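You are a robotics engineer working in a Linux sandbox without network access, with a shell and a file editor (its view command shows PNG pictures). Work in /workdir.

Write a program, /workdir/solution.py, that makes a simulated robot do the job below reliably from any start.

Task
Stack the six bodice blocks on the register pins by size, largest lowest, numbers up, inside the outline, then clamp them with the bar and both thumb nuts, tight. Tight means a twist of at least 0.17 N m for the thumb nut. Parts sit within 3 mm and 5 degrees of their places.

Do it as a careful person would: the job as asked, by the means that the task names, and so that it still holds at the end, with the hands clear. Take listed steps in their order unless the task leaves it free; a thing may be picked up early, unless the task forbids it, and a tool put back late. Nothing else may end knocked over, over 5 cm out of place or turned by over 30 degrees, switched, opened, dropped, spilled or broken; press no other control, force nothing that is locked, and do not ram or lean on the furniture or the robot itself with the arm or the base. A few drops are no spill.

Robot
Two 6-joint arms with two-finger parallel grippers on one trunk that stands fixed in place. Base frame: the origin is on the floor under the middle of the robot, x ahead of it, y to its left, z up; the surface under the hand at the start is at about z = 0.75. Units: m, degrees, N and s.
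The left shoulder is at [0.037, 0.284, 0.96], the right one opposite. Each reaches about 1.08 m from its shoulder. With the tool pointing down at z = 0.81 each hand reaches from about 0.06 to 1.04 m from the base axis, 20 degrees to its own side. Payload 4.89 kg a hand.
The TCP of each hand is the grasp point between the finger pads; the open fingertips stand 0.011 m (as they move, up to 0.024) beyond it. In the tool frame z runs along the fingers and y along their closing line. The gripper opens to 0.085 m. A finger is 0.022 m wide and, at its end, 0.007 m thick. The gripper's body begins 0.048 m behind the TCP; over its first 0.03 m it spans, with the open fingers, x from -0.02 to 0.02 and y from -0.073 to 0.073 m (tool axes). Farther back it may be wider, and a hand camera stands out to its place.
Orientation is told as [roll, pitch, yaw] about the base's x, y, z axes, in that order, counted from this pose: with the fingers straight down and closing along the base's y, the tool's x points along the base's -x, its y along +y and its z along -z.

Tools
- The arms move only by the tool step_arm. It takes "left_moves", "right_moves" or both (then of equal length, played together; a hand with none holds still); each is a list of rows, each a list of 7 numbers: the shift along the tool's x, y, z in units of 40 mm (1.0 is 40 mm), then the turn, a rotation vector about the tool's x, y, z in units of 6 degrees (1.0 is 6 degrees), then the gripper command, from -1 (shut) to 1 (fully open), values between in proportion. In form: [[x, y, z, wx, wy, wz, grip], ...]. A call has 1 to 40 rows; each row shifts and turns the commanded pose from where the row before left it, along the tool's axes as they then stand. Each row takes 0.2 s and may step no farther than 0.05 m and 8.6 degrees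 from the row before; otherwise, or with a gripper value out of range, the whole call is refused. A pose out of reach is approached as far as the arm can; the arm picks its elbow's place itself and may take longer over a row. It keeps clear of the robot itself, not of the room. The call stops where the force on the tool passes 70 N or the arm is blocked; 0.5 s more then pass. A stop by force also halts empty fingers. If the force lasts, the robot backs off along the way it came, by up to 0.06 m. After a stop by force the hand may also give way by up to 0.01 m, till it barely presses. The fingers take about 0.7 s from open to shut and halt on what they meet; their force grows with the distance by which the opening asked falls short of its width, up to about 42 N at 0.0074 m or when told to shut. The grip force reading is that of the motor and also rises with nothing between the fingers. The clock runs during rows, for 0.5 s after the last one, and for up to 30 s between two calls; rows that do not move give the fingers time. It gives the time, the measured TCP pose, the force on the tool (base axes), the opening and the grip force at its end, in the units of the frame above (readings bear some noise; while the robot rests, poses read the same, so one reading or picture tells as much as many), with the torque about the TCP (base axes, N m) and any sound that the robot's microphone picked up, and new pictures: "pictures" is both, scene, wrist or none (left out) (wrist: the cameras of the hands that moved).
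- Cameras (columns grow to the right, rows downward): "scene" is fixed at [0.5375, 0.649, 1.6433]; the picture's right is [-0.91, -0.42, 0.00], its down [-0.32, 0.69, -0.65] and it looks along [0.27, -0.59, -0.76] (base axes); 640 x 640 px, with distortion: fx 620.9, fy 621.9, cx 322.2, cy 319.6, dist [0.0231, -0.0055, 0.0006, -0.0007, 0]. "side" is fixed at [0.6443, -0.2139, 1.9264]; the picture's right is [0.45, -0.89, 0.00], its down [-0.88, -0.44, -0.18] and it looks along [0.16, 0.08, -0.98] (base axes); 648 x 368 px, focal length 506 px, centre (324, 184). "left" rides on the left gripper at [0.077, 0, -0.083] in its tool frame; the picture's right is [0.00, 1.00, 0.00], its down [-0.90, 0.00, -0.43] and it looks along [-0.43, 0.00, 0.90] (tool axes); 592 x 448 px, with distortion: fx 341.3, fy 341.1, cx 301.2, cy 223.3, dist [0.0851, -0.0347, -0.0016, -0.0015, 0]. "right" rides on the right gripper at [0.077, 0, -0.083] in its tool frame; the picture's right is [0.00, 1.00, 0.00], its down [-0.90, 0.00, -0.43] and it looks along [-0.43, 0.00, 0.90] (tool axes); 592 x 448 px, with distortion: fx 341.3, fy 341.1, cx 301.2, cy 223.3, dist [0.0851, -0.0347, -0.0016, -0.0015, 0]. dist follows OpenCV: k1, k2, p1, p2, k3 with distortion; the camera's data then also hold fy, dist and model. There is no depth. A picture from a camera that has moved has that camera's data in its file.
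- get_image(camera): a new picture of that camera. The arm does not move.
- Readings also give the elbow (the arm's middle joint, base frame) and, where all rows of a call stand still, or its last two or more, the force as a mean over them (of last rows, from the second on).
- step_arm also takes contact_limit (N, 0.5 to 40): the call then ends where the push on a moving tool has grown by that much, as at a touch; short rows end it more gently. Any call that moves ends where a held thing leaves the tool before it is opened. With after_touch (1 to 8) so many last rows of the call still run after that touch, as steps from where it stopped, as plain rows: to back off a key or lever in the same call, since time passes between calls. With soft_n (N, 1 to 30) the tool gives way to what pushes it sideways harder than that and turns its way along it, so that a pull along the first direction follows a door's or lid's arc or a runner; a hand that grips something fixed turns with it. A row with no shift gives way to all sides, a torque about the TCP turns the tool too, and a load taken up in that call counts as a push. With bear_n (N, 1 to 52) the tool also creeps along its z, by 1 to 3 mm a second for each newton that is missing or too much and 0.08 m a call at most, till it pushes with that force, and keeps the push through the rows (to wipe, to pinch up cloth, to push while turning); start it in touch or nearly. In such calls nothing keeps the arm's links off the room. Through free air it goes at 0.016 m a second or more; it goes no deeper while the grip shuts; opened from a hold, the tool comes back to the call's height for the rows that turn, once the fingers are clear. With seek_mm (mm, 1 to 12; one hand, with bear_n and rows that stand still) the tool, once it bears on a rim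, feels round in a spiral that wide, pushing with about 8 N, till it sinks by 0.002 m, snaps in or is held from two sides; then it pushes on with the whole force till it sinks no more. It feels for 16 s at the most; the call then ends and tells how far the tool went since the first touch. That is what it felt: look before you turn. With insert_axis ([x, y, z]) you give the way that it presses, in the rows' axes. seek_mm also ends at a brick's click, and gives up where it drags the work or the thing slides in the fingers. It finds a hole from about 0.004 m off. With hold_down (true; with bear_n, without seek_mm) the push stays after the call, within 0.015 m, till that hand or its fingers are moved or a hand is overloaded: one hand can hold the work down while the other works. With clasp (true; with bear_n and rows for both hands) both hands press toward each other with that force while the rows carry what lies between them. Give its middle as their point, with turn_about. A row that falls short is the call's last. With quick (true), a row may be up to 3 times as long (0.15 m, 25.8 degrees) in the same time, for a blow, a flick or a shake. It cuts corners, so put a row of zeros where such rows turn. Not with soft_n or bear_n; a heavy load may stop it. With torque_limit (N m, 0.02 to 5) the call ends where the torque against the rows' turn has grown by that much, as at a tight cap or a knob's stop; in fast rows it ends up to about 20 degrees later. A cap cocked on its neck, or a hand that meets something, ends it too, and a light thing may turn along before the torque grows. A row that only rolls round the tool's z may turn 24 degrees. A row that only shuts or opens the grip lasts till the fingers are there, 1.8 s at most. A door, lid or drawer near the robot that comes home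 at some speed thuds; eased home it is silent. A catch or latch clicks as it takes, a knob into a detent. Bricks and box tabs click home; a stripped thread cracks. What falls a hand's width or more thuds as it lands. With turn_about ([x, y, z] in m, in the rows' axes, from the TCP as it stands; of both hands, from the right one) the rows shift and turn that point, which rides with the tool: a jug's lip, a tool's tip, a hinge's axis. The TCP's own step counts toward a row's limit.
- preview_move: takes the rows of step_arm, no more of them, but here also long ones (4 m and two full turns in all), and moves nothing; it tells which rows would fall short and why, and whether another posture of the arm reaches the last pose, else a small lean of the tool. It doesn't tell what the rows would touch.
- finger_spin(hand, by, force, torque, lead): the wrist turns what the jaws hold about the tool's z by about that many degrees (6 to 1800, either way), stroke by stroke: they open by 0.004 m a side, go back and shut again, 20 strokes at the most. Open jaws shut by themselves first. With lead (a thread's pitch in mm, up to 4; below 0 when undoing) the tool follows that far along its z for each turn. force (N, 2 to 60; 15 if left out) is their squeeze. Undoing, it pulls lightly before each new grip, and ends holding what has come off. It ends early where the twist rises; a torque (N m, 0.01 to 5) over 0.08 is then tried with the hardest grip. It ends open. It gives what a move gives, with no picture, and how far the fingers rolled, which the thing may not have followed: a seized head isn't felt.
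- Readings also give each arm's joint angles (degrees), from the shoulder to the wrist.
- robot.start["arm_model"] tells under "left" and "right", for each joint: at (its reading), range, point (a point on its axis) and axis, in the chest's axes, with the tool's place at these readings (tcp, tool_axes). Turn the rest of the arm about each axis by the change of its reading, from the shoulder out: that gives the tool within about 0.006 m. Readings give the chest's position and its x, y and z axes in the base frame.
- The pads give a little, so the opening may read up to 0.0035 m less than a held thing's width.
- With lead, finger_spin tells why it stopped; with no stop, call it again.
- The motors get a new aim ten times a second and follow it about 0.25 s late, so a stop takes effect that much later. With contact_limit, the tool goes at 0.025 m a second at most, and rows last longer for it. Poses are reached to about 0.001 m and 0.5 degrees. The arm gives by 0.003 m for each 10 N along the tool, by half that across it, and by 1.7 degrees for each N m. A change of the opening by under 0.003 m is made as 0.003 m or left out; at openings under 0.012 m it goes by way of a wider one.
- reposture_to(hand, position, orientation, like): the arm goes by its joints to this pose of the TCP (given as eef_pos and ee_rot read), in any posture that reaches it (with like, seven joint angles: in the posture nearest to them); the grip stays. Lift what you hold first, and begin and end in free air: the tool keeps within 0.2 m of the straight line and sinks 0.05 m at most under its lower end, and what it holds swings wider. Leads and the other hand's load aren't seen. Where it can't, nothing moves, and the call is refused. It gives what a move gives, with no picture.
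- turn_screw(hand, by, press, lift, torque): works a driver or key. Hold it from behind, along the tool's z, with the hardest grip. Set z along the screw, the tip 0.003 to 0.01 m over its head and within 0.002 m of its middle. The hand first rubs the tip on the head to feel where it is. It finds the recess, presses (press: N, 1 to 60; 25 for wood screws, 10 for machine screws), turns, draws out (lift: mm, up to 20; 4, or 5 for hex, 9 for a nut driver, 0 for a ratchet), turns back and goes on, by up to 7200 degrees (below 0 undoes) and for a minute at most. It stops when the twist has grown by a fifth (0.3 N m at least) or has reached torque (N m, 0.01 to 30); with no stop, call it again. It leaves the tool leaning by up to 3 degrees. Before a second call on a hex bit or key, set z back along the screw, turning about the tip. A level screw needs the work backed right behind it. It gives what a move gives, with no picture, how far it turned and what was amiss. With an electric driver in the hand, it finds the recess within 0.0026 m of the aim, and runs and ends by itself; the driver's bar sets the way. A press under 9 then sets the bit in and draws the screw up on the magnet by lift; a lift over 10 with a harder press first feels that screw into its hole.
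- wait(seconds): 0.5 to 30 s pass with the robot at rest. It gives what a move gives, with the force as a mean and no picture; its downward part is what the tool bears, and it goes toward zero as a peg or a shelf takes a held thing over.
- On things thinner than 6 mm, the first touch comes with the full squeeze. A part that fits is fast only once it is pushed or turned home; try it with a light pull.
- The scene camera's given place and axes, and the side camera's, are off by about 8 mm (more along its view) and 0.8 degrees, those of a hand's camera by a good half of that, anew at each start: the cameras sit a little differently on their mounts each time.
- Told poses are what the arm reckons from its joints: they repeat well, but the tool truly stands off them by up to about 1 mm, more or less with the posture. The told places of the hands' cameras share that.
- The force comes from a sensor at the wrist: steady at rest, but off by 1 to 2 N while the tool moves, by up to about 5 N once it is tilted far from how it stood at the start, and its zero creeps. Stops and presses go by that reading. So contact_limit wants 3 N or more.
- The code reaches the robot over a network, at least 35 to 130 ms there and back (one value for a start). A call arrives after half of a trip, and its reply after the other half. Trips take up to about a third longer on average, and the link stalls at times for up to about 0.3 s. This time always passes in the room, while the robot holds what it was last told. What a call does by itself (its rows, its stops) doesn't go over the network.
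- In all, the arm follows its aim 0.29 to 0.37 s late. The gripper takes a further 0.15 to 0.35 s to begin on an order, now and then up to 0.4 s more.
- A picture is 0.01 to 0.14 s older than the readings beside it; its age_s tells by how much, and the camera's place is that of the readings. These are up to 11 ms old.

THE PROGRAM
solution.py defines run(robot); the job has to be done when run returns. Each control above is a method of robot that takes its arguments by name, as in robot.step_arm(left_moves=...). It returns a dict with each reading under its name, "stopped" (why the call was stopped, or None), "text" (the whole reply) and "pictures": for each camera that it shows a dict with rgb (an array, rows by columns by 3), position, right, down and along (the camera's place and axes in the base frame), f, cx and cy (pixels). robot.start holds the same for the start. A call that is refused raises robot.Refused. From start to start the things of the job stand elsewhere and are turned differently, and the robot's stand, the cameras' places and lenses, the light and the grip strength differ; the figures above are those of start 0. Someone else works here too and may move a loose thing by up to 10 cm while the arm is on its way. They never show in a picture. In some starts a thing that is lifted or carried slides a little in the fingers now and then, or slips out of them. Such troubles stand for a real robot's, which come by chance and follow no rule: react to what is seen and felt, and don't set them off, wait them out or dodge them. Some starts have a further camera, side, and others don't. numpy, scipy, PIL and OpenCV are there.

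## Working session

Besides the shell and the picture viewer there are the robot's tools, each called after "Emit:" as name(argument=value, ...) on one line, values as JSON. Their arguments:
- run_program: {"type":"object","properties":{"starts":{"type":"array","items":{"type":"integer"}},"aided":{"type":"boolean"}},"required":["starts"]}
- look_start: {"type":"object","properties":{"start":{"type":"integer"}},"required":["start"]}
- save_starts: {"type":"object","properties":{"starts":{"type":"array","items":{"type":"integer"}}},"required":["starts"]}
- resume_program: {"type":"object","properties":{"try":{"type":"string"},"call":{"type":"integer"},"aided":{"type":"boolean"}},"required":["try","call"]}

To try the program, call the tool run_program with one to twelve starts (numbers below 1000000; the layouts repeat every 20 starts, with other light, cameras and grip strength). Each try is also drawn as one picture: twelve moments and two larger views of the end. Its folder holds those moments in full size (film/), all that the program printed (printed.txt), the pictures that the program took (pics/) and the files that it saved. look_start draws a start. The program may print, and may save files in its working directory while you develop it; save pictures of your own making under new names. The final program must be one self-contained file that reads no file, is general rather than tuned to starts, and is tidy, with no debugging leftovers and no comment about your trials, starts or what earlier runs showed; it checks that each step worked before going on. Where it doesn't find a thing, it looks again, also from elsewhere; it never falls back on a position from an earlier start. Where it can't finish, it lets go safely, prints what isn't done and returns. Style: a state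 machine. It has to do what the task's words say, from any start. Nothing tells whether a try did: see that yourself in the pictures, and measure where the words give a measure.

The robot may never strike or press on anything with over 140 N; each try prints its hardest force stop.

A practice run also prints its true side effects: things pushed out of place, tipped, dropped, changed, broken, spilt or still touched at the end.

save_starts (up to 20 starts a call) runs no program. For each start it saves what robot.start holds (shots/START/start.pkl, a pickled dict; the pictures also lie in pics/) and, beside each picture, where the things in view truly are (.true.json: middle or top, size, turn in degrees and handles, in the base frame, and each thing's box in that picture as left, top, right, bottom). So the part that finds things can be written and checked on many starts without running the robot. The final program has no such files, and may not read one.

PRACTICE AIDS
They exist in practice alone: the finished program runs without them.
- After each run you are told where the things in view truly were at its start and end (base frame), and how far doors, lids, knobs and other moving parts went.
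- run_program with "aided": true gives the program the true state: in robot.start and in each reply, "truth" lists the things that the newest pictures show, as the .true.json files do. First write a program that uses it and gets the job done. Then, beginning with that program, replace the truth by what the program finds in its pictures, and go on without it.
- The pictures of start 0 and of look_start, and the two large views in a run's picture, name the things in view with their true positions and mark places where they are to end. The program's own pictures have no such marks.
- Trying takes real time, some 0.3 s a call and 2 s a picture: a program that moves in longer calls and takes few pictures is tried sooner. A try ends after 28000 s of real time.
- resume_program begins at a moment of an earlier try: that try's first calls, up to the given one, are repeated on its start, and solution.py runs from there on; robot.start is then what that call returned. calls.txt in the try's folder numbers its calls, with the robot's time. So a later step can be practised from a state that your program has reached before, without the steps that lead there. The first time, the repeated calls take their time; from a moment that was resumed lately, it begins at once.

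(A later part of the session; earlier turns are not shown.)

```bash
cd /workdir && cat dev/p3_arm.py dev/p4_scene.py
```

```text
# ---------------------------------------------------------------------------------------------
# Moving
# ---------------------------------------------------------------------------------------------

Joints = namedtuple("Joints", "heading elbow bend roll wrist_height")


class Setback(Exception):
    """A step did not go as it should have."""


class Arm:
    """One arm with its gripper and camera. aim is the commanded pose of the tool, tool the measured one."""
    SAFE_Z = TABLE_Z + 135 * MM
    MAX_LEAN = 56
    UPPER_ARM, FOREARM, SIDE_STEP, WRIST, HAND = 0.425, 0.3922, 0.1337, 0.0997, 0.2421

    def __init__(self, robot, side):
        self.robot, self.side = robot, side
        self.sign = 1 if side == "left" else -1
        self.root = np.add(robot.start["chest position"], robot.start["arm_model"][side]["point"][0])
        self.note(robot.start)
        self.aim, self.jaw = self.tool, FULL_OPENING
        self.mount = told_mount(robot.start["pictures"][side], self.tool)

    def note(self, reply):
        self.reply = reply
        self.tool = tool_pose(reply[f"{self.side}_eef_pos"], reply[f"{self.side}_ee_rot"])
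        self.opening = reply[f"{self.side}_width"]

    def joints(self, T):
        """The arm at a tool pose: its heading, the bend of its elbow, and the bend, roll and height of its wrist."""
        wrist = T[:3, 3] - self.HAND * T[:3, 2] - self.root
        offset = np.arcsin(min(1.0, self.SIDE_STEP / np.hypot(*wrist[:2])))
        heading = np.arctan2(wrist[1], wrist[0]) + self.sign * offset
        ahead = np.array([np.cos(heading), np.sin(heading), 0])
        across = np.cross(UP, ahead)
        link = unit(np.cross(T[:3, 2], across))
        span = wrist - self.WRIST * link
        cosine = ((span @ ahead) ** 2 + span[2] ** 2 - self.UPPER_ARM ** 2 - self.FOREARM ** 2) \
            / (2 * self.UPPER_ARM * self.FOREARM)
        elbow, bend = np.arccos(np.clip([cosine, abs(T[:3, 2] @ across)], -1, 1))
        roll = np.arctan2(-T[:3, 1] @ link, -T[:3, 0] @ link)
        return Joints(*np.degrees([heading, elbow, bend, roll]), self.root[2] + span[2])

    def strain(self, *poses):
        """How awkward the worst of these tool poses is: 0 when easy, infinite when out of reach."""
        _, elbows, bends, rolls, heights = np.array([self.joints(T) for T in poses]).T
        if elbows.min() < 14 or bends.min() < 22 or abs(rolls).max() > 167 or heights.min() < TABLE_Z + 0.1:
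            return np.inf
        return 0.4 * max(0, 35 - min(elbows.min(), bends.min())) + abs(rolls).max() / 30

    def can_work_at(self, T):
        return lean_of(T) < self.MAX_LEAN and self.strain(T, backed(T, 0.035)) < np.inf

    def within_reach(self, T):
        """T drawn in toward the shoulder until the arm reaches it."""
        for _ in range(60):
            if self.joints(T).elbow >= 14:
                break
            T = shifted(T, 5 * MM * unit((self.root - T[:3, 3]) * [1, 1, 0]))
        return T

    def heading_to(self, place):
        return self.joints(tool_pose(place, (0, 0, 0))).heading

    def vantage(self, target, roll=0, pitch=0, turn=0, away=0.24):
        """A tool pose from which the camera looks at the target, pitched forward as far as reach demands."""
        for lean in range(0, 31, 5):
            T = pose(target, (0, 0, self.heading_to(target))) @ pose(rpy=(0, -lean, 0)) \
                @ tool_pose((0, 0, 0), (roll, pitch, turn))
            T = raised(T @ pose(-self.mount[:3, 3] - away * self.mount[:3, 2]), self.SAFE_Z)
            if self.joints(T).elbow >= 20:
                break
        return self.within_reach(T)

    def coordinates(self, T):
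        """A tool pose as position, lean (a level rotation vector) and yaw, the way the wrist is wound."""
        up = -T[:3, 2]
        lean = unit(np.cross(UP, up)) * np.arccos(np.clip(up[2], -1, 1))
        yaw = yaw_of(nudged(T, np.r_[0, 0, 0, -lean]) @ TOOL_DOWN)
        heading, _, _, roll, _ = self.joints(T)
        return np.r_[T[:3, 3], np.degrees(lean[:2]), heading + roll + wrap(yaw - heading - roll)]

    def rows(self, goal, step):
        first, last = self.coordinates(self.aim), self.coordinates(goal)
        count = max(1, np.linalg.norm((last - first)[:3]) / step, np.linalg.norm((last - first)[3:]) / 7.5)
        path = [nudged(tool_pose(c[:3], (0, 0, c[5])), np.r_[0, 0, 0, np.radians(c[3:5]), 0])
                for c in np.linspace(first, last, int(np.ceil(count)) + 1)]
        return [difference(inv(A) @ B, np.eye(4)) for A, B in zip(path, path[1:])]

    def send(self, changes, **options):
        """Plays small changes of pose as rows. Tells why they were stopped, or None."""
        grip = float(np.clip(2 * self.jaw / FULL_OPENING - 1, -1, 1))
        rows = [[*(c[:3] / 0.04).tolist(), *(np.degrees(c[3:]) / 6).tolist(), grip] for c in changes]
        while rows:
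            batch, rows = rows[:40], rows[40:]
            self.note(self.robot.step_arm(**{f"{self.side}_moves": batch}, **options))
            if self.reply["stopped"]:
                self.sync()
                break
        return self.reply["stopped"]

    def move(self, goal, step=0.04, rest=0, **options):
        """Goes straight to the goal. Tells why it was stopped on the way, or None."""
        stopped = self.send(self.rows(goal, step) + [np.zeros(6)] * rest, **options)
        if not stopped:
            self.aim = goal
        return stopped

    def go(self, goal, step=0.04, rest=0, **options):
        """Goes straight to the goal through free air."""
        leeway = 8 * MM + 0.015 * distance(self.aim, goal)[0]
        stopped = self.move(goal, step, rest, **options)
        metres, degrees = distance(self.tool, goal)
        if stopped or metres > leeway or degrees > 5:
            self.sync()
            raise Setback(f"the {self.side} arm did not get there: {stopped or 'it fell short'}")

    def sync(self):
        """Counts further moves from where the tool stands, which takes out the error that it has there."""
        self.aim = self.tool

    def rise(self):
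        if self.aim[2, 3] < self.SAFE_Z - 2 * MM:
            self.go(shifted(self.aim, UP * min(0.02, self.SAFE_Z - self.aim[2, 3])), step=0.01)
        if self.aim[2, 3] < self.SAFE_Z - 2 * MM:
            self.go(self.within_reach(raised(self.aim, self.SAFE_Z)), step=0.02)

    def travel(self, goal, **options):
        """Goes to the goal over the top of everything."""
        self.rise()
        if distance(self.tool, self.aim)[0] > 3 * MM:
            self.sync()
        if goal[2, 3] < self.SAFE_Z - 2 * MM:
            self.go(self.within_reach(raised(goal, self.SAFE_Z)))
            options.update(step=0.01, contact_limit=10)
        self.go(goal, **options)

    def view(self):
        return View(self.reply["pictures"][self.side], self.tool, self.opening, self.mount)

    def look(self, goal):
        self.travel(goal, rest=2, pictures="wrist")
        return self.view()

    def set_jaw(self, opening):
        if opening != self.jaw:
            self.jaw = opening
            self.send([np.zeros(6)] * 2)

    def holds(self, width):
        return abs(self.opening - width) < 6 * MM

    def withdraw(self, width, length):
        """Lets go of something of this width and draws the fingers back."""
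        self.set_jaw(opening_for(width))
        self.go(backed(self.aim, length), step=5 * MM)

    def seek(self, force):
        """Feels round with what the fingers hold until it sinks onto the pins. Tells whether it did."""
        down = -UP @ self.tool[:3, :3]
        stopped = self.send([np.zeros(6)] * 3, bear_n=force, seek_mm=3.5, insert_axis=down.tolist())
        self.sync()
        return "it sank" in (stopped or "")

    def pull_up(self, length):
        """Lifts what the fingers hold, with little force. Tells whether it came."""
        return not self.move(shifted(self.aim, length * UP), step=3 * MM, contact_limit=12)

    def spin(self, degrees, torque, lead):
        """Screws what is between the fingers down, by this angle at most. Tells whether it took the torque."""
        self.note(self.robot.finger_spin(hand=self.side, by=degrees, torque=torque, lead=lead / MM))
        self.sync()
        self.jaw = self.opening
        return "torque asked for" in (self.reply["stopped"] or "")

    def stand_by(self, place):
        """Goes to this arm's own side of a place."""
        spot = place + [-0.05, 0.22 * self.sign, 0]
        self.travel(self.within_reach(tool_pose(spot, (0, 0, self.heading_to(spot)))))

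    def park(self):
        spot = tool_pose(self.root + [0.42, 0.08 * self.sign, 0.1], (0, 0, 0))
        if gap(self.aim, spot) > 0.01:
            self.travel(raised(self.within_reach(raised(self.aim, self.SAFE_Z + 0.06)), self.SAFE_Z))
            self.travel(spot)


# ---------------------------------------------------------------------------------------------
# Knowing
# ---------------------------------------------------------------------------------------------

class Scene:
    """Where the parts and boards are, where the flat parts lay at first, and which are in their places."""

    def __init__(self):
        self.where, self.homes, self.boards, self.placed = {}, {}, [], []

    def seat(self, part):
        """Where a part belongs in the end."""
        if part in LAYERS:
            return self.where[PLATE] @ pose(seat_height(part) * UP)
        return self.where[PLATE] @ pose(PINS[part.pin] + (seat_height(BAR) + part.thickness) * UP)

    def berth(self, part):
        """Where the hand lets go of a part: a layer in its seat, a nut on the start of its thread."""
        if part in LAYERS:
            return self.seat(part)
        return self.where[PLATE] @ pose(PINS[part.pin] + (PIN_HEIGHT - part.entry + part.thickness) * UP)

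    def above_pins(self, part, T, by=6 * MM):
        return raised(T, self.where[PLATE][2, 3] + PIN_HEIGHT + part.thickness + by)

    def height_on_pins(self, part, T):
        """How far above its seat a part at T is. None if it is not on its pins at all."""
        seat = self.seat(part)
        holes, pins = (apply(P, PINS if part in LAYERS else [[0, 0, 0]]) for P in (T, seat))
        turns = (pins, pins[::-1]) if part is BAR else (pins,)
        astray = min(np.linalg.norm((holes - pins)[:, :2], axis=1).max() for pins in turns)
        sunk = holes[:, 2].max() < self.above_pins(part, seat, -2 * MM)[2, 3]
        return holes[:, 2].max() - seat[2, 3] if astray < 3 * MM and sunk and tilt_of(T) < 15 else None

    def things(self, *but):
        return [(part, T) for part, T in self.where.items() if part not in but]

    def fixtures(self):
        battens = [(batten, shifted(home, -part.thickness * UP))
                   for part, home in self.homes.items() for batten in part.battens]
        return battens + [(BOARD, T) for T in self.boards]

    def loose(self, parts):
        return [part for part in parts if part not in self.placed]

    def move_plate(self, T):
        """Notes the plate's pose; what is on it goes along."""
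        shift = T @ inv(self.where.get(PLATE, T))
        self.where[PLATE] = T
        for part in self.placed:
            self.where[part] = shift @ self.where[part]

    def note_parts(self, views):
        """Notes the plate and all loose parts that these views of the table show."""
        for T in search([PLATE], views).values():
            self.move_plate(T)
        found = search(self.loose(LAYERS), views, [(part, self.where[part]) for part in self.placed])
        self.where.update(found)
        for part, T in found.items():
            self.homes.setdefault(part, pose([*T[:2, 3], part.usual_z], (0, 0, yaw_of(T))))
        others = self.things(PLATE, *self.loose(NUTS))
        spots = np.array([spot for view in views for spot, _ in brass_spots(view, others)])
        for nut in self.loose(NUTS):
            if len(spots):
                near = np.linalg.norm(spots[:, None] - spots, axis=2) < 0.018
                crowd = near[np.argmax(near.sum(axis=1))]
                self.where[nut] = pose(np.median(spots[crowd], axis=0) - nut.middle)
                spots = spots[~crowd]

    def note_boards(self, views):
        """Notes the boards, on each of which the blocks lie in a row of three."""
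        starts = [home @ pose((x * MM, -21 * MM, BOARD_Z - part.usual_z))
                  for part, home in self.homes.items() if part in BLOCKS for x in (-85, 8, 101)]
        fits = [fit(BOARD, T, views, (15, 0.05, 0.01), 16, polish=False) for T in starts]
        for found in sorted(fits, key=lambda f: -f.support):
            if found.support > 0.3 and all(gap(found.pose, T) > 0.25 for T in self.boards):
                self.boards.append(found.pose)

    def note_plate(self, views, taken=()):
        """Notes the plate's pose, even if it has been moved. taken are the parts that may be on its pins."""
        on_pins = [*self.placed, *taken]
        model = Plate(bool(on_pins), [nut.pin for nut in NUTS if nut not in on_pins])
        last = levelled(self.where[PLATE])
        found = fit(model, last, views, (5, 2, 0.02))
        if not found.sure:
            guess = search([PLATE], views, near=last[:3, 3]).get(PLATE, last)
            found = fit(model, levelled(guess), views, (5, 2, 0.02))
        if found.sure:
            self.move_plate(found.pose)
        return found.sure

    def recognise(self, part, views):
        """Notes a loose part's pose, however it lies, if these views show it near its last place."""
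        found = (self.find_nut if part in NUTS else self.find_layer)(part, views)
        if found:
            self.where[part] = found.pose
        return bool(found)

    def find_nut(self, nut, views):
        others = self.things(PLATE, *self.loose(NUTS))
        spots = [spot for view in views for spot, _ in brass_spots(view, others)]
        if not spots:
            return None
        found = fit_nut(min(spots, key=lambda s: np.linalg.norm(s - centre(nut, self.where[nut]))), views, others)
        return found if found and found.support > 0.45 else None

    def find_layer(self, part, views):
        def coloured(found):
            return all(colour_fits(part, found.pose, view) for view in views)

        def starts():
            yield fit(part, self.where[part], views, (5, 5, 5))
            fits = []
            for view, side, hidden in itertools.product(views, part.sides, ([], self.things(part, PLATE))):
                for T in guesses(part, side, view, 2, hidden, self.where[part][:3, 3]):
                    sight = (view.eye - T[:3, 3]) / (view.eye[2] - T[2, 3])
                    fits += [fit(part, shifted(T, rise * MM * sight), views, (8, 8, 10), polish=False)
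                             for rise in (-15, 0, 15, 30)]
            tried = []
            for found in sorted(filter(coloured, fits), key=lambda f: -f.score):
                if all(np.any(np.greater(distance(found.pose, T), (0.012, 20))) for T in tried):
                    tried.append(found.pose)
                    yield found

        tips = list(itertools.product((-20, 0, 20), (-90, -45, 0, 45, 90) if part is BAR else (-40, -20, -8, 8, 20, 40)))
        for found in itertools.islice(starts(), 7):
            tipped = [found.pose @ pose(part.middle, (*tip, 0)) @ pose(-part.middle) for tip in tips]
            found = best_fit(part, [found.pose] + tipped, views, (8, 8, 10))
            if found.sure and found.score > 0.58 and coloured(found) and not self.is_another(part, found.pose):
                return found
        return None

    def is_another(self, part, T):
        """Whether a part at T would lie where another one is known to."""
        return any(np.linalg.norm(centre(part, T) - centre(other, self.where[other])) < 4 * MM
                   for other in self.placed if other is not part)


# ---------------------------------------------------------------------------------------------
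# Planning
# ---------------------------------------------------------------------------------------------

# rest is where to set the part down for a better grip, or None if it can go straight to the pins.
Plan = namedtuple("Plan", "arm grip rest")
MEETING_Z = TABLE_Z + 0.27


class Relief:
    """How high things stand over the table, on a grid of millimetres."""
    SIZE = 1400

    def __init__(self, middle, things):
        self.low = middle[:2] - self.SIZE / 2 * MM
        self.height = np.full((self.SIZE, self.SIZE), TABLE_Z)
        for part, T in things:
            for face in faces(part, T):
                self.add(face)
            for pin in PINS if part is PLATE else ():
                self.add(apply(T, circle(pin + PIN_HEIGHT * UP, 2.5 * PIN_RADIUS, 8)[0]))

    def cells(self, points):
        return np.clip(np.rint((points[..., :2] - self.low) / MM), 0, self.SIZE - 1).astype(np.int32)

    def add(self, polygon):
        cells = self.cells(polygon)
        x, y, width, depth = cv2.boundingRect(cells)
        patch = self.height[y:y + depth, x:x + width]
        np.maximum(patch, cv2.fillPoly(np.zeros_like(patch), [cells - (x, y)], polygon[:, 2].max()), out=patch)

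    def headroom(self, points):
        cells = self.cells(points)
        return points[..., 2] - self.height[cells[..., 1], cells[..., 0]]

    def clearance(self, points):
        return self.headroom(points).min()


@functools.lru_cache(maxsize=None)
def grip_table(part):
    """A part's grips, with their costs, tool poses and the corners of their open fingertips as arrays."""
    grips = list(part.grips())
    tips = {width: np.vstack(fingertips(opening_for(width))) for width in {grip.width for grip in grips}}
    return (grips, np.array([grip.cost for grip in grips]), np.array([grip.tool for grip in grips]),
            np.array([apply(grip.tool, tips[grip.width]) for grip in grips]))


class Planner:
    """Chooses how to take one part and how to bring it to the pins."""

    def __init__(self, scene, part, arms, bumps):
        """arms lists the working arm first. bumps are patches where the fingers have met something unknown."""
        self.scene, self.part, self.arms = scene, part, arms
        self.relief = Relief(scene.where[PLATE][:3, 3], scene.things(part) + scene.fixtures())
        for bump in bumps:
            self.relief.add(bump)
        self.rests = np.reshape(self.layer_rests() if part in LAYERS else self.nut_rests(), (-1, 4, 4))

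    def layer_rests(self):
        """Poses in which the part can be set down on free battens, or else on top of a smaller block."""
        part, scene = self.part, self.scene
        homes = [(layer, scene.homes[layer]) for layer in [part] + scene.placed if layer in scene.homes]
        homes += [(block, shifted(T, part.thickness * UP)) for block, T in scene.things(part, *scene.placed)
                  if block in BLOCKS and tilt_of(T) < 3]
        return [home @ pose(layer.middle * [1, 1, 0], (0, 0, turn)) @ pose(-part.middle * [1, 1, 0])
                for layer, home in homes for turn in (0, 18, -18, 180, 162, 198)]

    def nut_rests(self):
        """Poses in which the part can be set down on the board between the battens, upright or on its side."""
        part, scene = self.part, self.scene
        middles = [centre(block, scene.homes[block]) for block in BLOCKS if block in scene.homes]
        spots = [(a + b) / 2 for a, b in itertools.combinations(middles, 2) if 0.08 < np.linalg.norm(a - b) < 0.11]
        spots = [s for s in spots if all(np.linalg.norm(s - T[:3, 3]) > 0.07 for _, T in scene.things(part))]
        spots.sort(key=lambda spot: np.linalg.norm(spot - scene.where[part][:3, 3]))
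        turns = range(0, 360, 15)
        upright = [pose([*spot[:2], BOARD_Z + part.thickness], (0, 0, turn)) for spot in spots for turn in turns]
        lying = [pose([*spot[:2], BOARD_Z + part.width / 2], (0, 90, turn)) @ pose(-part.middle, (0, 0, spin))
                 for spot in spots for turn in turns for spin in turns]
        return upright + lying

    def docking(self, arm, grip):
        """The easiest way onto the pins with this grip: (cost, the part's turn in its berth)."""
        part, berth, options = self.part, self.scene.berth(self.part), []
        if lean_of(grip.tool) < arm.MAX_LEAN:
            for angle in range(0, 360, 15) if part in NUTS else (0, 180) if part is BAR else (0,):
                turn = pose(rpy=(0, 0, angle))
                hover = self.scene.above_pins(part, berth @ turn)
                options.append((arm.strain(berth @ turn @ grip.tool, hover @ grip.tool), angle, turn))
        for cost, _, turn in sorted(options):
            hand = apply(berth @ turn @ grip.tool, hand_room(grip.width))
            if cost < np.inf and (part in LAYERS or self.relief.clearance(hand) > 2 * MM):
                return cost, turn
        return np.inf, None

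    def landings(self, arm, grip, fall=3 * MM):
        """The rests at which this arm can put the part down with this grip, the handiest first. A fingertip
        may touch down before the part does, which then falls that far."""
        tools, hand = self.rests @ grip.tool, hand_room(grip.width)
        leans = lean_of(tools)
        awkward = leans + 100 * abs(tools[:, 2, 1])
        for i in sorted(np.flatnonzero(leans < arm.MAX_LEAN), key=lambda i: awkward[i] // 10):
            if arm.can_work_at(tools[i]) and self.relief.clearance(apply(tools[i], hand)) > -fall:
                yield self.rests[i]

    def takes(self, T, max_cost=np.inf):
        """Unobstructed grips on the part at T, the best first, with their costs."""
        grips, costs, tools, tips = grip_table(self.part)
        leans, camera_low = lean_of(T @ tools), np.maximum(0, -(T @ tools)[:, 2, 0])
        usable = (leans < Arm.MAX_LEAN) & (costs < max_cost) & (self.relief.headroom(apply(T, tips)).min(axis=1) > 0)
        costs = costs + leans ** 2 / 60 + 10 * camera_low
        for i in sorted(np.flatnonzero(usable), key=lambda i: costs[i]):
            if self.relief.clearance(apply(T @ tools[i], hand_room(grips[i].width))) > 0.6 * MM:
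                yield costs[i], grips[i]

    def holds(self, T):
        """Each arm with each grip by which it can take the part at T, the best first."""
        return ((arm, grip) for _, grip in self.takes(T) for arm in self.arms if arm.can_work_at(T @ grip.tool))

    def direct(self, T, max_cost=np.inf):
        """The best plan that brings the part from T straight to the pins, or None."""
        least, best = np.inf, None
        for cost, grip in self.takes(T, max_cost):
            if cost >= least:
                break
            tool = T @ grip.tool
            for change, arm in enumerate(self.arms if lean_of(grip.tool) < Arm.MAX_LEAN else ()):
                total = cost + 2 * change + arm.strain(tool, backed(tool, 0.035))
                total += self.docking(arm, grip)[0] if total < least else 0
                if total < least:
                    least, best = total, Plan(arm, grip, None)
        return best

    def by_rest(self, T):
        """A plan that sets the part down where a plain grip takes it on to the pins, or None."""
        tried = set()
        for arm, grip in itertools.islice(self.holds(T), 300):
            for rest in self.landings(arm, grip):
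                place = tuple(rest[:3, 2 if self.part in NUTS else 0:].round(3).flat)
                if place not in tried and self.direct(rest, 50 if self.part in NUTS else 25):
                    return Plan(arm, grip, rest)
                tried.add(place)
        return None

    def by_hand_over(self, T):
        """A plan that takes a block which lies upside down so that it can be passed to the other hand, or None."""
        holds = itertools.islice(self.holds(T), 100)
        return next((Plan(arm, grip, None) for arm, grip in holds if self.meeting(arm, grip)), None)

    def plan(self, T):
        if self.part in BLOCKS and tilt_of(T) > 90:
            return self.by_hand_over(T)
        return self.direct(T) or self.by_rest(T)

    def meeting(self, giver, grip):
        """Where, over the boards, the other arm can take a block out of this grip: (the block's pose, that
        arm's plan), or None."""
        def along(grip):
            return apply(grip.tool, fingertip(grip.width) * UP)[1]

        taker = next(arm for arm in self.arms if arm is not giver)
        others = [other for other in grip_table(self.part)[0]
                  if other.cost < 50 and lean_of(other.tool) < 90 and abs(along(other) - along(grip)) > 29 * MM]
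        plans = (Plan(taker, other, rest) for other in sorted(others, key=lambda other: other.cost)
                 for rest in self.landings(taker, other))
        plan = next(plans, None)
        row = np.median([home[0, 3] for home in self.scene.homes.values()])
        for x, y in itertools.product(row - np.arange(0, 0.13, 0.03), (0, 0.1, -0.1, 0.2, -0.2) if plan else ()):
            poses = [pose((x, y, MEETING_Z), (-90 * taker.sign, 0, turn)) @ pose(rpy=(0, 0, spin))
                     for turn in range(-50, 51, 10) for spin in range(0, 360, 45)]
            strains = [giver.strain(T @ grip.tool, backed(T @ grip.tool, 0.06))
                       + taker.strain(T @ plan.grip.tool, backed(T @ plan.grip.tool, 0.08)) for T in poses]
            if min(strains) < np.inf:
                return poses[np.argmin(strains)], plan
        return None

    def strokes(self, T, shift):
        """The strokes of shut fingers that push the part at T by this shift: (the tool's start, its end)."""
        middle, way = centre(self.part, T), unit(shift)
        body = Relief(middle, [(self.part, T)])
        for turn in np.degrees(np.arctan2(way[1], way[0])) + np.arange(0, 360, 90):
            tool = backed(tool_pose([*middle[:2], TABLE_Z], (0, 0, turn)), fingertip(0))
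            hand = apply(tool, hand_points(0)) + 0.1 * MM * UP
            touch = -way * next(back for back in np.arange(0, 0.1, MM) if body.clearance(hand - back * way) > 0)
            start, end = touch - 6 * MM * way, touch + shift
            lift = UP * (1.5 * MM - min(self.relief.clearance(hand + s) for s in np.linspace(start, end, 12)))
            if body.clearance(hand + lift + touch + 8 * MM * way) < -2.5 * MM:
                yield shifted(tool, start + lift), shifted(tool, end + lift)

    def way_out(self, T, blocked):
        """How to push a part that is hemmed in into the open, though not the ways that have proved blocked
        and not toward the table's edge: (arm, the tool's start, its end, the part's shift), or None."""
        middle = centre(self.part, T)
        rim = apply(T, trace(self.part.outline, self.part.middle[2], 1.5 * MM)[0])
        around = np.vstack([rim + margin * MM * unit((rim - middle) * [1, 1, 0]) for margin in (6, 12, 18)])
        nearest = min([middle[0]] + [board[0, 3] - 0.06 for board in self.scene.boards])

        def crowding(shift):
            in_way = [np.sum(self.relief.headroom(rim + share * shift) < 0) for share in np.linspace(0.2, 1, 5)]
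            return 10 * max(in_way) + np.sum(self.relief.headroom(around + shift) < 0) + np.linalg.norm(shift) / MM

        shifts = [shift for length in (0.025, 0.045) for shift in circle(0, length, 36)[0]
                  if middle[0] + shift[0] >= nearest and all(unit(shift) @ unit(way) < 0.9 for way in blocked)]
        for shift in sorted(shifts, key=crowding):
            options = [(arm.strain(*stroke), arm, *stroke) for stroke in self.strokes(T, shift) for arm in self.arms]
            strain, *push = min(options, key=lambda option: option[0], default=[np.inf])
            if strain < np.inf:
                return *push, shift
        return None
```

```bash
cd /workdir && cat dev/p5_job.py
```

```text
# ---------------------------------------------------------------------------------------------
# The job
# ---------------------------------------------------------------------------------------------

class State(Enum):
    SURVEY = auto()
    CHOOSE = auto()
    FIND = auto()
    PUSH = auto()
    PICK = auto()
    ALIGN = auto()
    INSERT = auto()
    HAND_OVER = auto()
    SET_DOWN = auto()
    CHECK = auto()
    PRESS = auto()
    TIGHTEN = auto()
    RECOVER = auto()
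    FINISH = auto()
    END = auto()


MAX_TRIES = 20                  # of one state for one part
MAX_ALIGNS = 4                  # with one hold on a part
SEATED = 2.5 * MM
SNUG_TORQUE, PROOF_TORQUE, FIRM_TORQUE = 0.12, 0.19, 0.29


class Job:
    """The state machine. Each state is the method of the same name and gives the next state."""

    def __init__(self, robot):
        self.robot = robot
        self.arms = [Arm(robot, side) for side in ("left", "right")]
        self.scene = Scene()
        self.tries, self.proofs = Counter(), Counter()
        self.part = self.planner = self.plan = None
        self.held = self.turn = None    # the part's pose in the tool's frame, and its turn in its berth
        self.taken_at = None            # the tool's pose when it took the part
        self.aligns = 0
        self.bumps = []                 # where the fingers met something on their way to the part
        self.pushes = []                # from which poses parts have been pushed, and which way

    def run(self):
        state = State.SURVEY
        while state is not State.END:
            self.tries[self.part, state] += 1
            if self.tries[self.part, state] > MAX_TRIES:
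                state = State.FINISH
            try:
                state = getattr(self, state.name.lower())()
            except (Setback, self.robot.Refused) as trouble:
                print(f"{state.name.lower()}: {trouble}")
                state = State.END if state is State.FINISH else State.RECOVER
        undone = [f"the {part.name} is not in place" for part in self.scene.loose(LAYERS + NUTS)]
        undone += [f"the {nut.name} is not tight" for nut in NUTS if not self.proofs[nut]]
        print("Not done: " + "; ".join(undone) if undone else "Done: the stack is clamped and both nuts are tight.")

    # Helpers ---------------------------------------------------------------------------------

    @property
    def arm(self):
        return self.arms[0]

    def take_turn(self, arm):
        """Makes this arm the working one, with the other out of its way."""
        if arm is not self.arm:
            self.arm.park()
            self.arms.reverse()
        arm.rise()
        return arm

    def nearest_arm(self, place):
        def ease(arm):
            reaches = arm.joints(tool_pose(place, (0, 0, 0))).elbow > 25
            return reaches + 0.08 * (arm is self.arm) - np.linalg.norm(place[:2] - arm.root[:2])

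        return max(self.arms, key=ease)

    def sweep(self, arm):
        """Pictures of this arm's half of the table."""
        self.take_turn(arm).set_jaw(FULL_OPENING)
        spots = [(0.62, 0.5), (0.62, 0.32), (0.62, 0.14), (0.84, 0.14), (0.84, 0.32), (0.84, 0.5)]
        if arm.sign < 0:
            spots = [(x, 0.18 - y) for x, y in spots]
        return [arm.look(arm.vantage(np.array([x, y, BOARD_Z]), pitch=12, away=0.32)) for x, y in spots]

    def close_views(self, place, angles, away):
        """Pictures of a place from both sides, and with the tool at these further angles."""
        arm = self.take_turn(self.nearest_arm(place))
        arm.set_jaw(FULL_OPENING)
        return [arm.look(arm.vantage(place, *angle, away)) for angle in [(-22, 5, 0), (22, 5, 0), *angles]]

    def holding(self):
        return self.held is not None and self.arm.holds(self.plan.grip.width)

    def present_grip(self):
        return self.plan.grip._replace(tool=inv(self.held))

    def check_hold(self):
        if not self.holding():
            raise Setback(f"the {self.part.name} is not in the fingers")

    def see_held(self, view):
        """Notes how the part lies in the fingers, in which it may have slid."""
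        self.check_hold()
        slides = [pose((x * MM, 0, z * MM)) @ nudged(self.held, np.radians([0, 0, 0, 0, turn, 0]))
                  for x in (-10, -5, 0, 5, 10) for z in (-3, 3) for turn in (-20, -10, 0, 10, 20)]
        slides += [pose((0, y * MM, 0)) @ nudged(self.held, np.radians([0, 0, 0, turn, 0, 0]))
                   for y in (-3, 0, 3) for turn in (-20, -10, 0, 10, 20)]
        view.cover([])
        found = best_fit(self.part, [view.tool @ held for held in [self.held] + slides], [view], (3, 3, 8))
        # One picture tells depth poorly, so the last estimate stands unless the picture speaks against it.
        unmoved = fit(self.part, view.tool @ self.held, [view], (0.4, 0.4, 0.5), 3)
        if unmoved.score > found.score - 0.2:
            found = unmoved
        if found.support > 0.45:
            self.held = inv(view.tool) @ found.pose
        return found.support > 0.45

    def see_plate(self, views):
        """Notes the plate's pose from pictures taken with the part in the fingers."""
        for view in views:
            view.cover([(self.part, view.tool @ self.held)])
        return self.scene.note_plate(views)

    def see_on_pins(self):
        """Looks at the part on the pins. Gives its height above its seat, or None if it is not there."""
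        part, scene = self.part, self.scene
        views = self.close_views(scene.berth(part)[:3, 3], [(0, -5, 110), (0, -5, -110)] * (part in NUTS), 0.19)
        if not scene.note_plate(views, [part]):
            scene.note_parts([view for arm in list(self.arms) for view in self.sweep(arm)])
            raise Setback("the register plate is not to be seen")
        seat = scene.seat(part)
        rises = np.arange(0, scene.above_pins(part, seat, 0)[2, 3] - seat[2, 3], 3 * MM)
        found = best_fit(part, [shifted(seat, rise * UP) for rise in rises], views, (2, 3, 4), 5)
        if found.score < 0.45:
            return None
        scene.where[part] = found.pose
        return scene.height_on_pins(part, found.pose)

    def grasp(self, arm, grip, slack):
        """Takes a last look at the part and shuts the fingers on it. Gives its pose in the tool's frame."""
        part, where = self.part, self.scene.where
        arm.set_jaw(opening_for(grip.width))
        tool = where[part] @ grip.tool
        views = [arm.look(arm.within_reach(backed(tool, 0.08)))]
        arm.go(backed(tool, 0.03), step=0.01, rest=2, contact_limit=8, pictures="wrist")
        found = fit(part, where[part], views + [arm.view()], slack, 5 if slack[0] < 5 else 16)
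        if not found.sure:
            raise Setback(f"the {part.name} is not where it was")
        where[part] = found.pose
        tool = found.pose @ grip.tool
        arm.sync()
        arm.go(backed(tool, 0.018), step=0.01)
        if arm.move(tool, step=3 * MM, contact_limit=5):
            if distance(arm.tool, tool)[0] > 3.5 * MM:
                self.bumps += [apply(arm.tool, tip) for tip in fingertips(arm.opening)]
                raise Setback(f"the fingers met something beside the {part.name}")
            arm.go(backed(arm.tool, 1 * MM))
        self.bumps = []
        arm.set_jaw(0)
        if not arm.holds(grip.width):
            raise Setback(f"the fingers missed the {part.name}")
        return inv(arm.tool) @ found.pose

    def next_with_hold(self):
        return State.HAND_OVER if self.part in BLOCKS and lean_of(self.plan.grip.tool) > 90 else State.ALIGN

    def let_go(self):
        self.scene.where[self.part] = self.arm.tool @ self.held
        self.held = None
        self.arm.withdraw(self.plan.grip.width, 0.015)
        self.arm.rise()

    # The states ------------------------------------------------------------------------------

    def survey(self):
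        """Calibrates both hand cameras and finds the parts."""
        angles = [(0, 22, 60), (0, 0, 120), (0, -15, 55), (20, 0, 0), (0, 22, -60), (0, 0, -120), (-20, -5, -20)]
        seen = []
        for arm in self.arms[::-1]:
            level = self.sweep(arm)
            middle = np.array([0.74, 0.09 + 0.2 * arm.sign, BOARD_Z])
            turned = [arm.look(arm.vantage(middle, *angle, away=0.25)) for angle in angles]
            mount = calibrate(level + turned, arm.mount)
            if mount is None:
                raise Setback(f"the {arm.side} camera could not be calibrated")
            arm.mount = mount
            for view in level:
                view.set_mount(mount)
            seen += level
        self.scene.note_parts(seen)
        self.scene.note_boards(seen)
        if PLATE not in self.scene.where:
            raise Setback("the register plate is not to be seen")
        return State.CHOOSE

    def choose(self):
        """Takes up the next thing to be done."""
        for self.part in LAYERS + NUTS:
            if self.part not in self.scene.placed:
                return State.FIND
            if self.part in NUTS and not self.proofs[self.part]:
                return State.TIGHTEN
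        # Drawing down the second nut may have eased the first.
        self.part = NUTS[0]
        return State.TIGHTEN if self.proofs[self.part] < 2 else State.FINISH

    def find(self):
        """Looks at the part from close by, and over the whole table if it is gone, and plans the grip."""
        part, scene = self.part, self.scene
        angles = [(0, -5, 110), (0, -5, -110)] if part in NUTS else [(0, -18, 0)]
        views = self.close_views(centre(part, scene.where[part]), angles, 0.24) if part in scene.where else []
        if not (views and scene.recognise(part, views)):
            scene.note_parts([view for arm in list(self.arms) for view in self.sweep(arm)])
            return State.FIND
        T = scene.where[part]
        if scene.height_on_pins(part, T) is not None and self.tries[part, State.CHECK] < 3:
            return State.CHECK
        self.planner = Planner(scene, part, self.arms, self.bumps)
        self.plan = self.planner.plan(T)
        return State.PICK if self.plan else State.PUSH

    def push(self):
        """Pushes a part that the fingers cannot get round into the open, with shut fingers at its edge."""
        part, where = self.part, self.scene.where
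        blocked = [shift for T, shift in self.pushes if gap(T, where[part]) < 6 * MM]
        self.bumps, way_out = [], self.planner.way_out(where[part], blocked)
        if not way_out:
            self.pushes = []
            raise Setback(f"there is no way to take the {part.name}")
        arm, start, end, shift = way_out
        self.pushes.append((where[part], shift))
        self.take_turn(arm).set_jaw(0)
        arm.travel(shifted(start, 0.035 * UP), rest=1)
        arm.sync()
        if arm.move(start, step=3 * MM, contact_limit=4):
            arm.go(shifted(arm.aim, 2 * MM * UP))
        if not arm.move(raised(end, arm.aim[2, 3]), step=3 * MM, contact_limit=5):
            where[part] = shifted(where[part], shift)
        arm.move(shifted(arm.aim, -3 * MM * unit(shift)), step=3 * MM, contact_limit=5)
        arm.rise()
        return State.FIND

    def pick(self):
        """Takes the part and lifts it."""
        part, (arm, grip, rest) = self.part, self.plan
        self.take_turn(arm)
        self.held = self.grasp(arm, grip, (2, 1.5, 1))
        self.taken_at, self.aligns = arm.tool, 0
        if not arm.pull_up(20 * MM):
            self.check_hold()
            self.let_go()
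            raise Setback(f"the {part.name} is caught on something")
        arm.rise()
        self.check_hold()
        return self.next_with_hold() if rest is None else State.SET_DOWN

    def hand_over(self):
        """Passes a block that lay upside down to the other hand, which takes it from its numbered side."""
        giver, taker = self.arms
        self.see_held(giver.look(giver.aim))
        meeting = self.planner.meeting(giver, self.present_grip())
        if not meeting:
            return State.SET_DOWN
        T, plan = meeting
        self.see_held(giver.look(T @ inv(self.held)))
        self.scene.where[self.part] = giver.tool @ self.held
        taker.stand_by(T[:3, 3])
        try:
            self.held = self.grasp(taker, plan.grip, (5, 5, 5))
            self.plan, self.taken_at = plan, plan.rest @ plan.grip.tool
            self.arms.reverse()
        finally:
            idle = self.arms[1]
            idle.withdraw(plan.grip.width, 0.06)
            idle.stand_by(T[:3, 3])
            idle.park()
        return State.SET_DOWN

    def align(self):
        """Measures the plate and the part in the fingers, and brings the part just over the pins."""
        part, arm, scene = self.part, self.arm, self.scene
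        self.aligns += 1
        self.turn = self.planner.docking(arm, self.present_grip())[1]
        if self.turn is None or self.aligns > MAX_ALIGNS:
            return State.SET_DOWN
        berth = scene.berth(part) @ self.turn
        over = raised(berth @ inv(self.held), arm.SAFE_Z)
        over = tool_pose(over[:3, 3], (0, 0, arm.coordinates(over)[5]))
        views = [arm.look(arm.within_reach(over @ pose((-0.02, side, 0)))) for side in (-0.07, 0.07)]
        if not self.see_held(views[-1]):
            return State.SET_DOWN
        if not self.see_plate(views):
            scene.note_parts(views + [arm.look(arm.vantage(berth[:3, 3], roll, away=0.36)) for roll in (-15, 15)])
            return State.ALIGN
        last_held = self.held
        hover = scene.above_pins(part, scene.berth(part) @ self.turn) @ inv(self.held)
        if gap(scene.berth(part), berth) > 0.02 or arm.strain(hover) == np.inf:
            return State.ALIGN
        view = arm.look(hover)
        seen = self.see_held(view) and self.see_plate(views + [view])
        metres, degrees = distance(self.held, last_held)
        return State.INSERT if seen and metres < 5 * MM and degrees < 6 else State.ALIGN

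    def insert(self):
        """Lowers the part onto the pins, feeling for whether they enter it, and lets go."""
        part, arm, scene = self.part, self.arm, self.scene
        berth = scene.berth(part) @ self.turn

        def tool_at(above):
            return shifted(scene.above_pins(part, berth, 0), above * MM * UP) @ inv(self.held)

        arm.sync()
        arm.go(tool_at(4), step=5 * MM, rest=1)
        miss = (arm.tool @ self.held - berth)[:3, 3] * [1, 1, 0]
        if np.linalg.norm(miss) > 0.5 * MM:
            arm.aim = shifted(arm.aim, 0.7 * miss)
            arm.go(tool_at(3), step=5 * MM, rest=1)
        arm.move(tool_at(-5), step=1 * MM, contact_limit=4)
        self.check_hold()

        def entered():
            return arm.tool[2, 3] < tool_at(-3)[2, 3]

        if not (entered() or arm.seek(10 if part in NUTS else 6) or entered()) and arm.pull_up(12 * MM):
            arm.sync()
            self.aligns += 1
            return State.ALIGN
        self.check_hold()
        if part in LAYERS:
            home = berth @ inv(self.held)
            tips = apply(home, hand_points(self.plan.grip.width))[:, 2].min()
            height = home[2, 3] + max(0, berth[2, 3] - part.thickness - tips)
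            self.slide_to(shifted(arm.aim, UP * min(0, height - arm.aim[2, 3])))
        self.let_go()
        return State.CHECK

    def slide_to(self, home):
        """Lowers a layer along the pins, easing it sideways where it catches on the shoulder of a thread."""
        for aside in np.array([(0, 0, 0), (0, 0.6, 0), (0, -0.6, 0), (0.6, 0, 0), (-0.6, 0, 0)]) * MM:
            self.arm.move(shifted(home, aside), step=3 * MM, contact_limit=16)
            if self.arm.tool[2, 3] - home[2, 3] < 3 * MM:
                return
            self.arm.move(raised(shifted(home, -aside), self.arm.tool[2, 3] + 1 * MM))

    def set_down(self):
        """Puts the part in the fingers down on a free spot, to be taken anew."""
        arm, grip, rest = self.arm, self.present_grip(), self.plan.rest
        if rest is None or not arm.can_work_at(rest @ grip.tool):
            rests = (rest for fall in (3, 12) for rest in self.planner.landings(arm, grip, fall * MM))
            rest = next(rests, None)
        tool = self.taken_at if rest is None else rest @ grip.tool
        arm.travel(arm.within_reach(shifted(tool, 0.025 * UP)))
        arm.move(shifted(tool, -0.012 * UP), step=2 * MM, contact_limit=4)
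        self.let_go()
        return State.FIND

    def check(self):
        """Sees whether the part sits where the hand should have left it."""
        height = self.see_on_pins()
        if height is None:
            return State.FIND
        if self.part in LAYERS and height > SEATED:
            return State.PRESS if self.tries[self.part, State.PRESS] < 4 else State.FIND
        self.scene.placed.append(self.part)
        return State.CHOOSE

    def press(self):
        """Pushes a layer that hangs on the pins down, with shut fingers between the pins."""
        arm, seat = self.arm, self.scene.seat(self.part)
        tools = [backed(seat @ tool_pose((0, 0, 0), (0, pitch, turn)), fingertip(0))
                 for pitch in (0, -10, 10) for turn in (90, -90)]
        tool = next((T for T in tools if arm.strain(T, shifted(T, 0.05 * UP)) < np.inf), None)
        if tool is None:
            return State.FIND
        arm.set_jaw(0)
        arm.travel(raised(tool, self.scene.where[PLATE][2, 3] + PIN_HEIGHT + fingertip(0) + 0.012))
        arm.move(tool, step=3 * MM, contact_limit=12)
        arm.rise()
        return State.CHECK

    def tighten(self):
        """Spins the nut down, draws it firm, and proves that it takes the torque and sits on the bar."""
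        nut, scene = self.part, self.scene
        top = scene.where[nut][:3, 3]
        arm = self.take_turn(self.nearest_arm(top))
        arm.set_jaw(opening_for(nut.width))
        tool = backed(tool_pose(top - 9 * MM * UP, (0, 0, arm.heading_to(top))), fingertip(nut.width))
        arm.travel(backed(tool, 0.022), rest=1)
        arm.sync()
        proven = False
        if not arm.move(tool, step=3 * MM, contact_limit=5):
            if any(arm.spin(1000, SNUG_TORQUE, nut.pitch) for _ in range(4)):
                # A weak grip slips before the firm torque, but each stroke still draws the nut on.
                proven = arm.spin(900, FIRM_TORQUE, nut.pitch / 100) or arm.spin(600, PROOF_TORQUE, nut.pitch / 100)
        arm.rise()
        height = self.see_on_pins()
        if height is None:
            scene.placed.remove(nut)
        elif proven and height < 1.5 * MM:
            self.proofs[nut] += 1
        return State.CHOOSE

    def recover(self):
        """Gets the hand free after a setback and takes up the work again."""
        arm, part = self.arm, self.part
        if self.holding():
            arm.rise()
            return self.next_with_hold()
        if self.held is not None:
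            self.scene.where[part] = levelled(arm.tool @ self.held)
            self.scene.where[part][2, 3] = part.usual_z
            self.held = None
        if arm.jaw == 0:
            arm.set_jaw(min(arm.opening + 10 * MM, FULL_OPENING))
        arm.rise()
        return State.CHOOSE if PLATE in self.scene.where else State.SURVEY

    def finish(self):
        """Lets go of anything held and clears the hands."""
        if self.holding():
            self.set_down()
        self.arm.park()
        return State.END


def run(robot):
    Job(robot).run()
```

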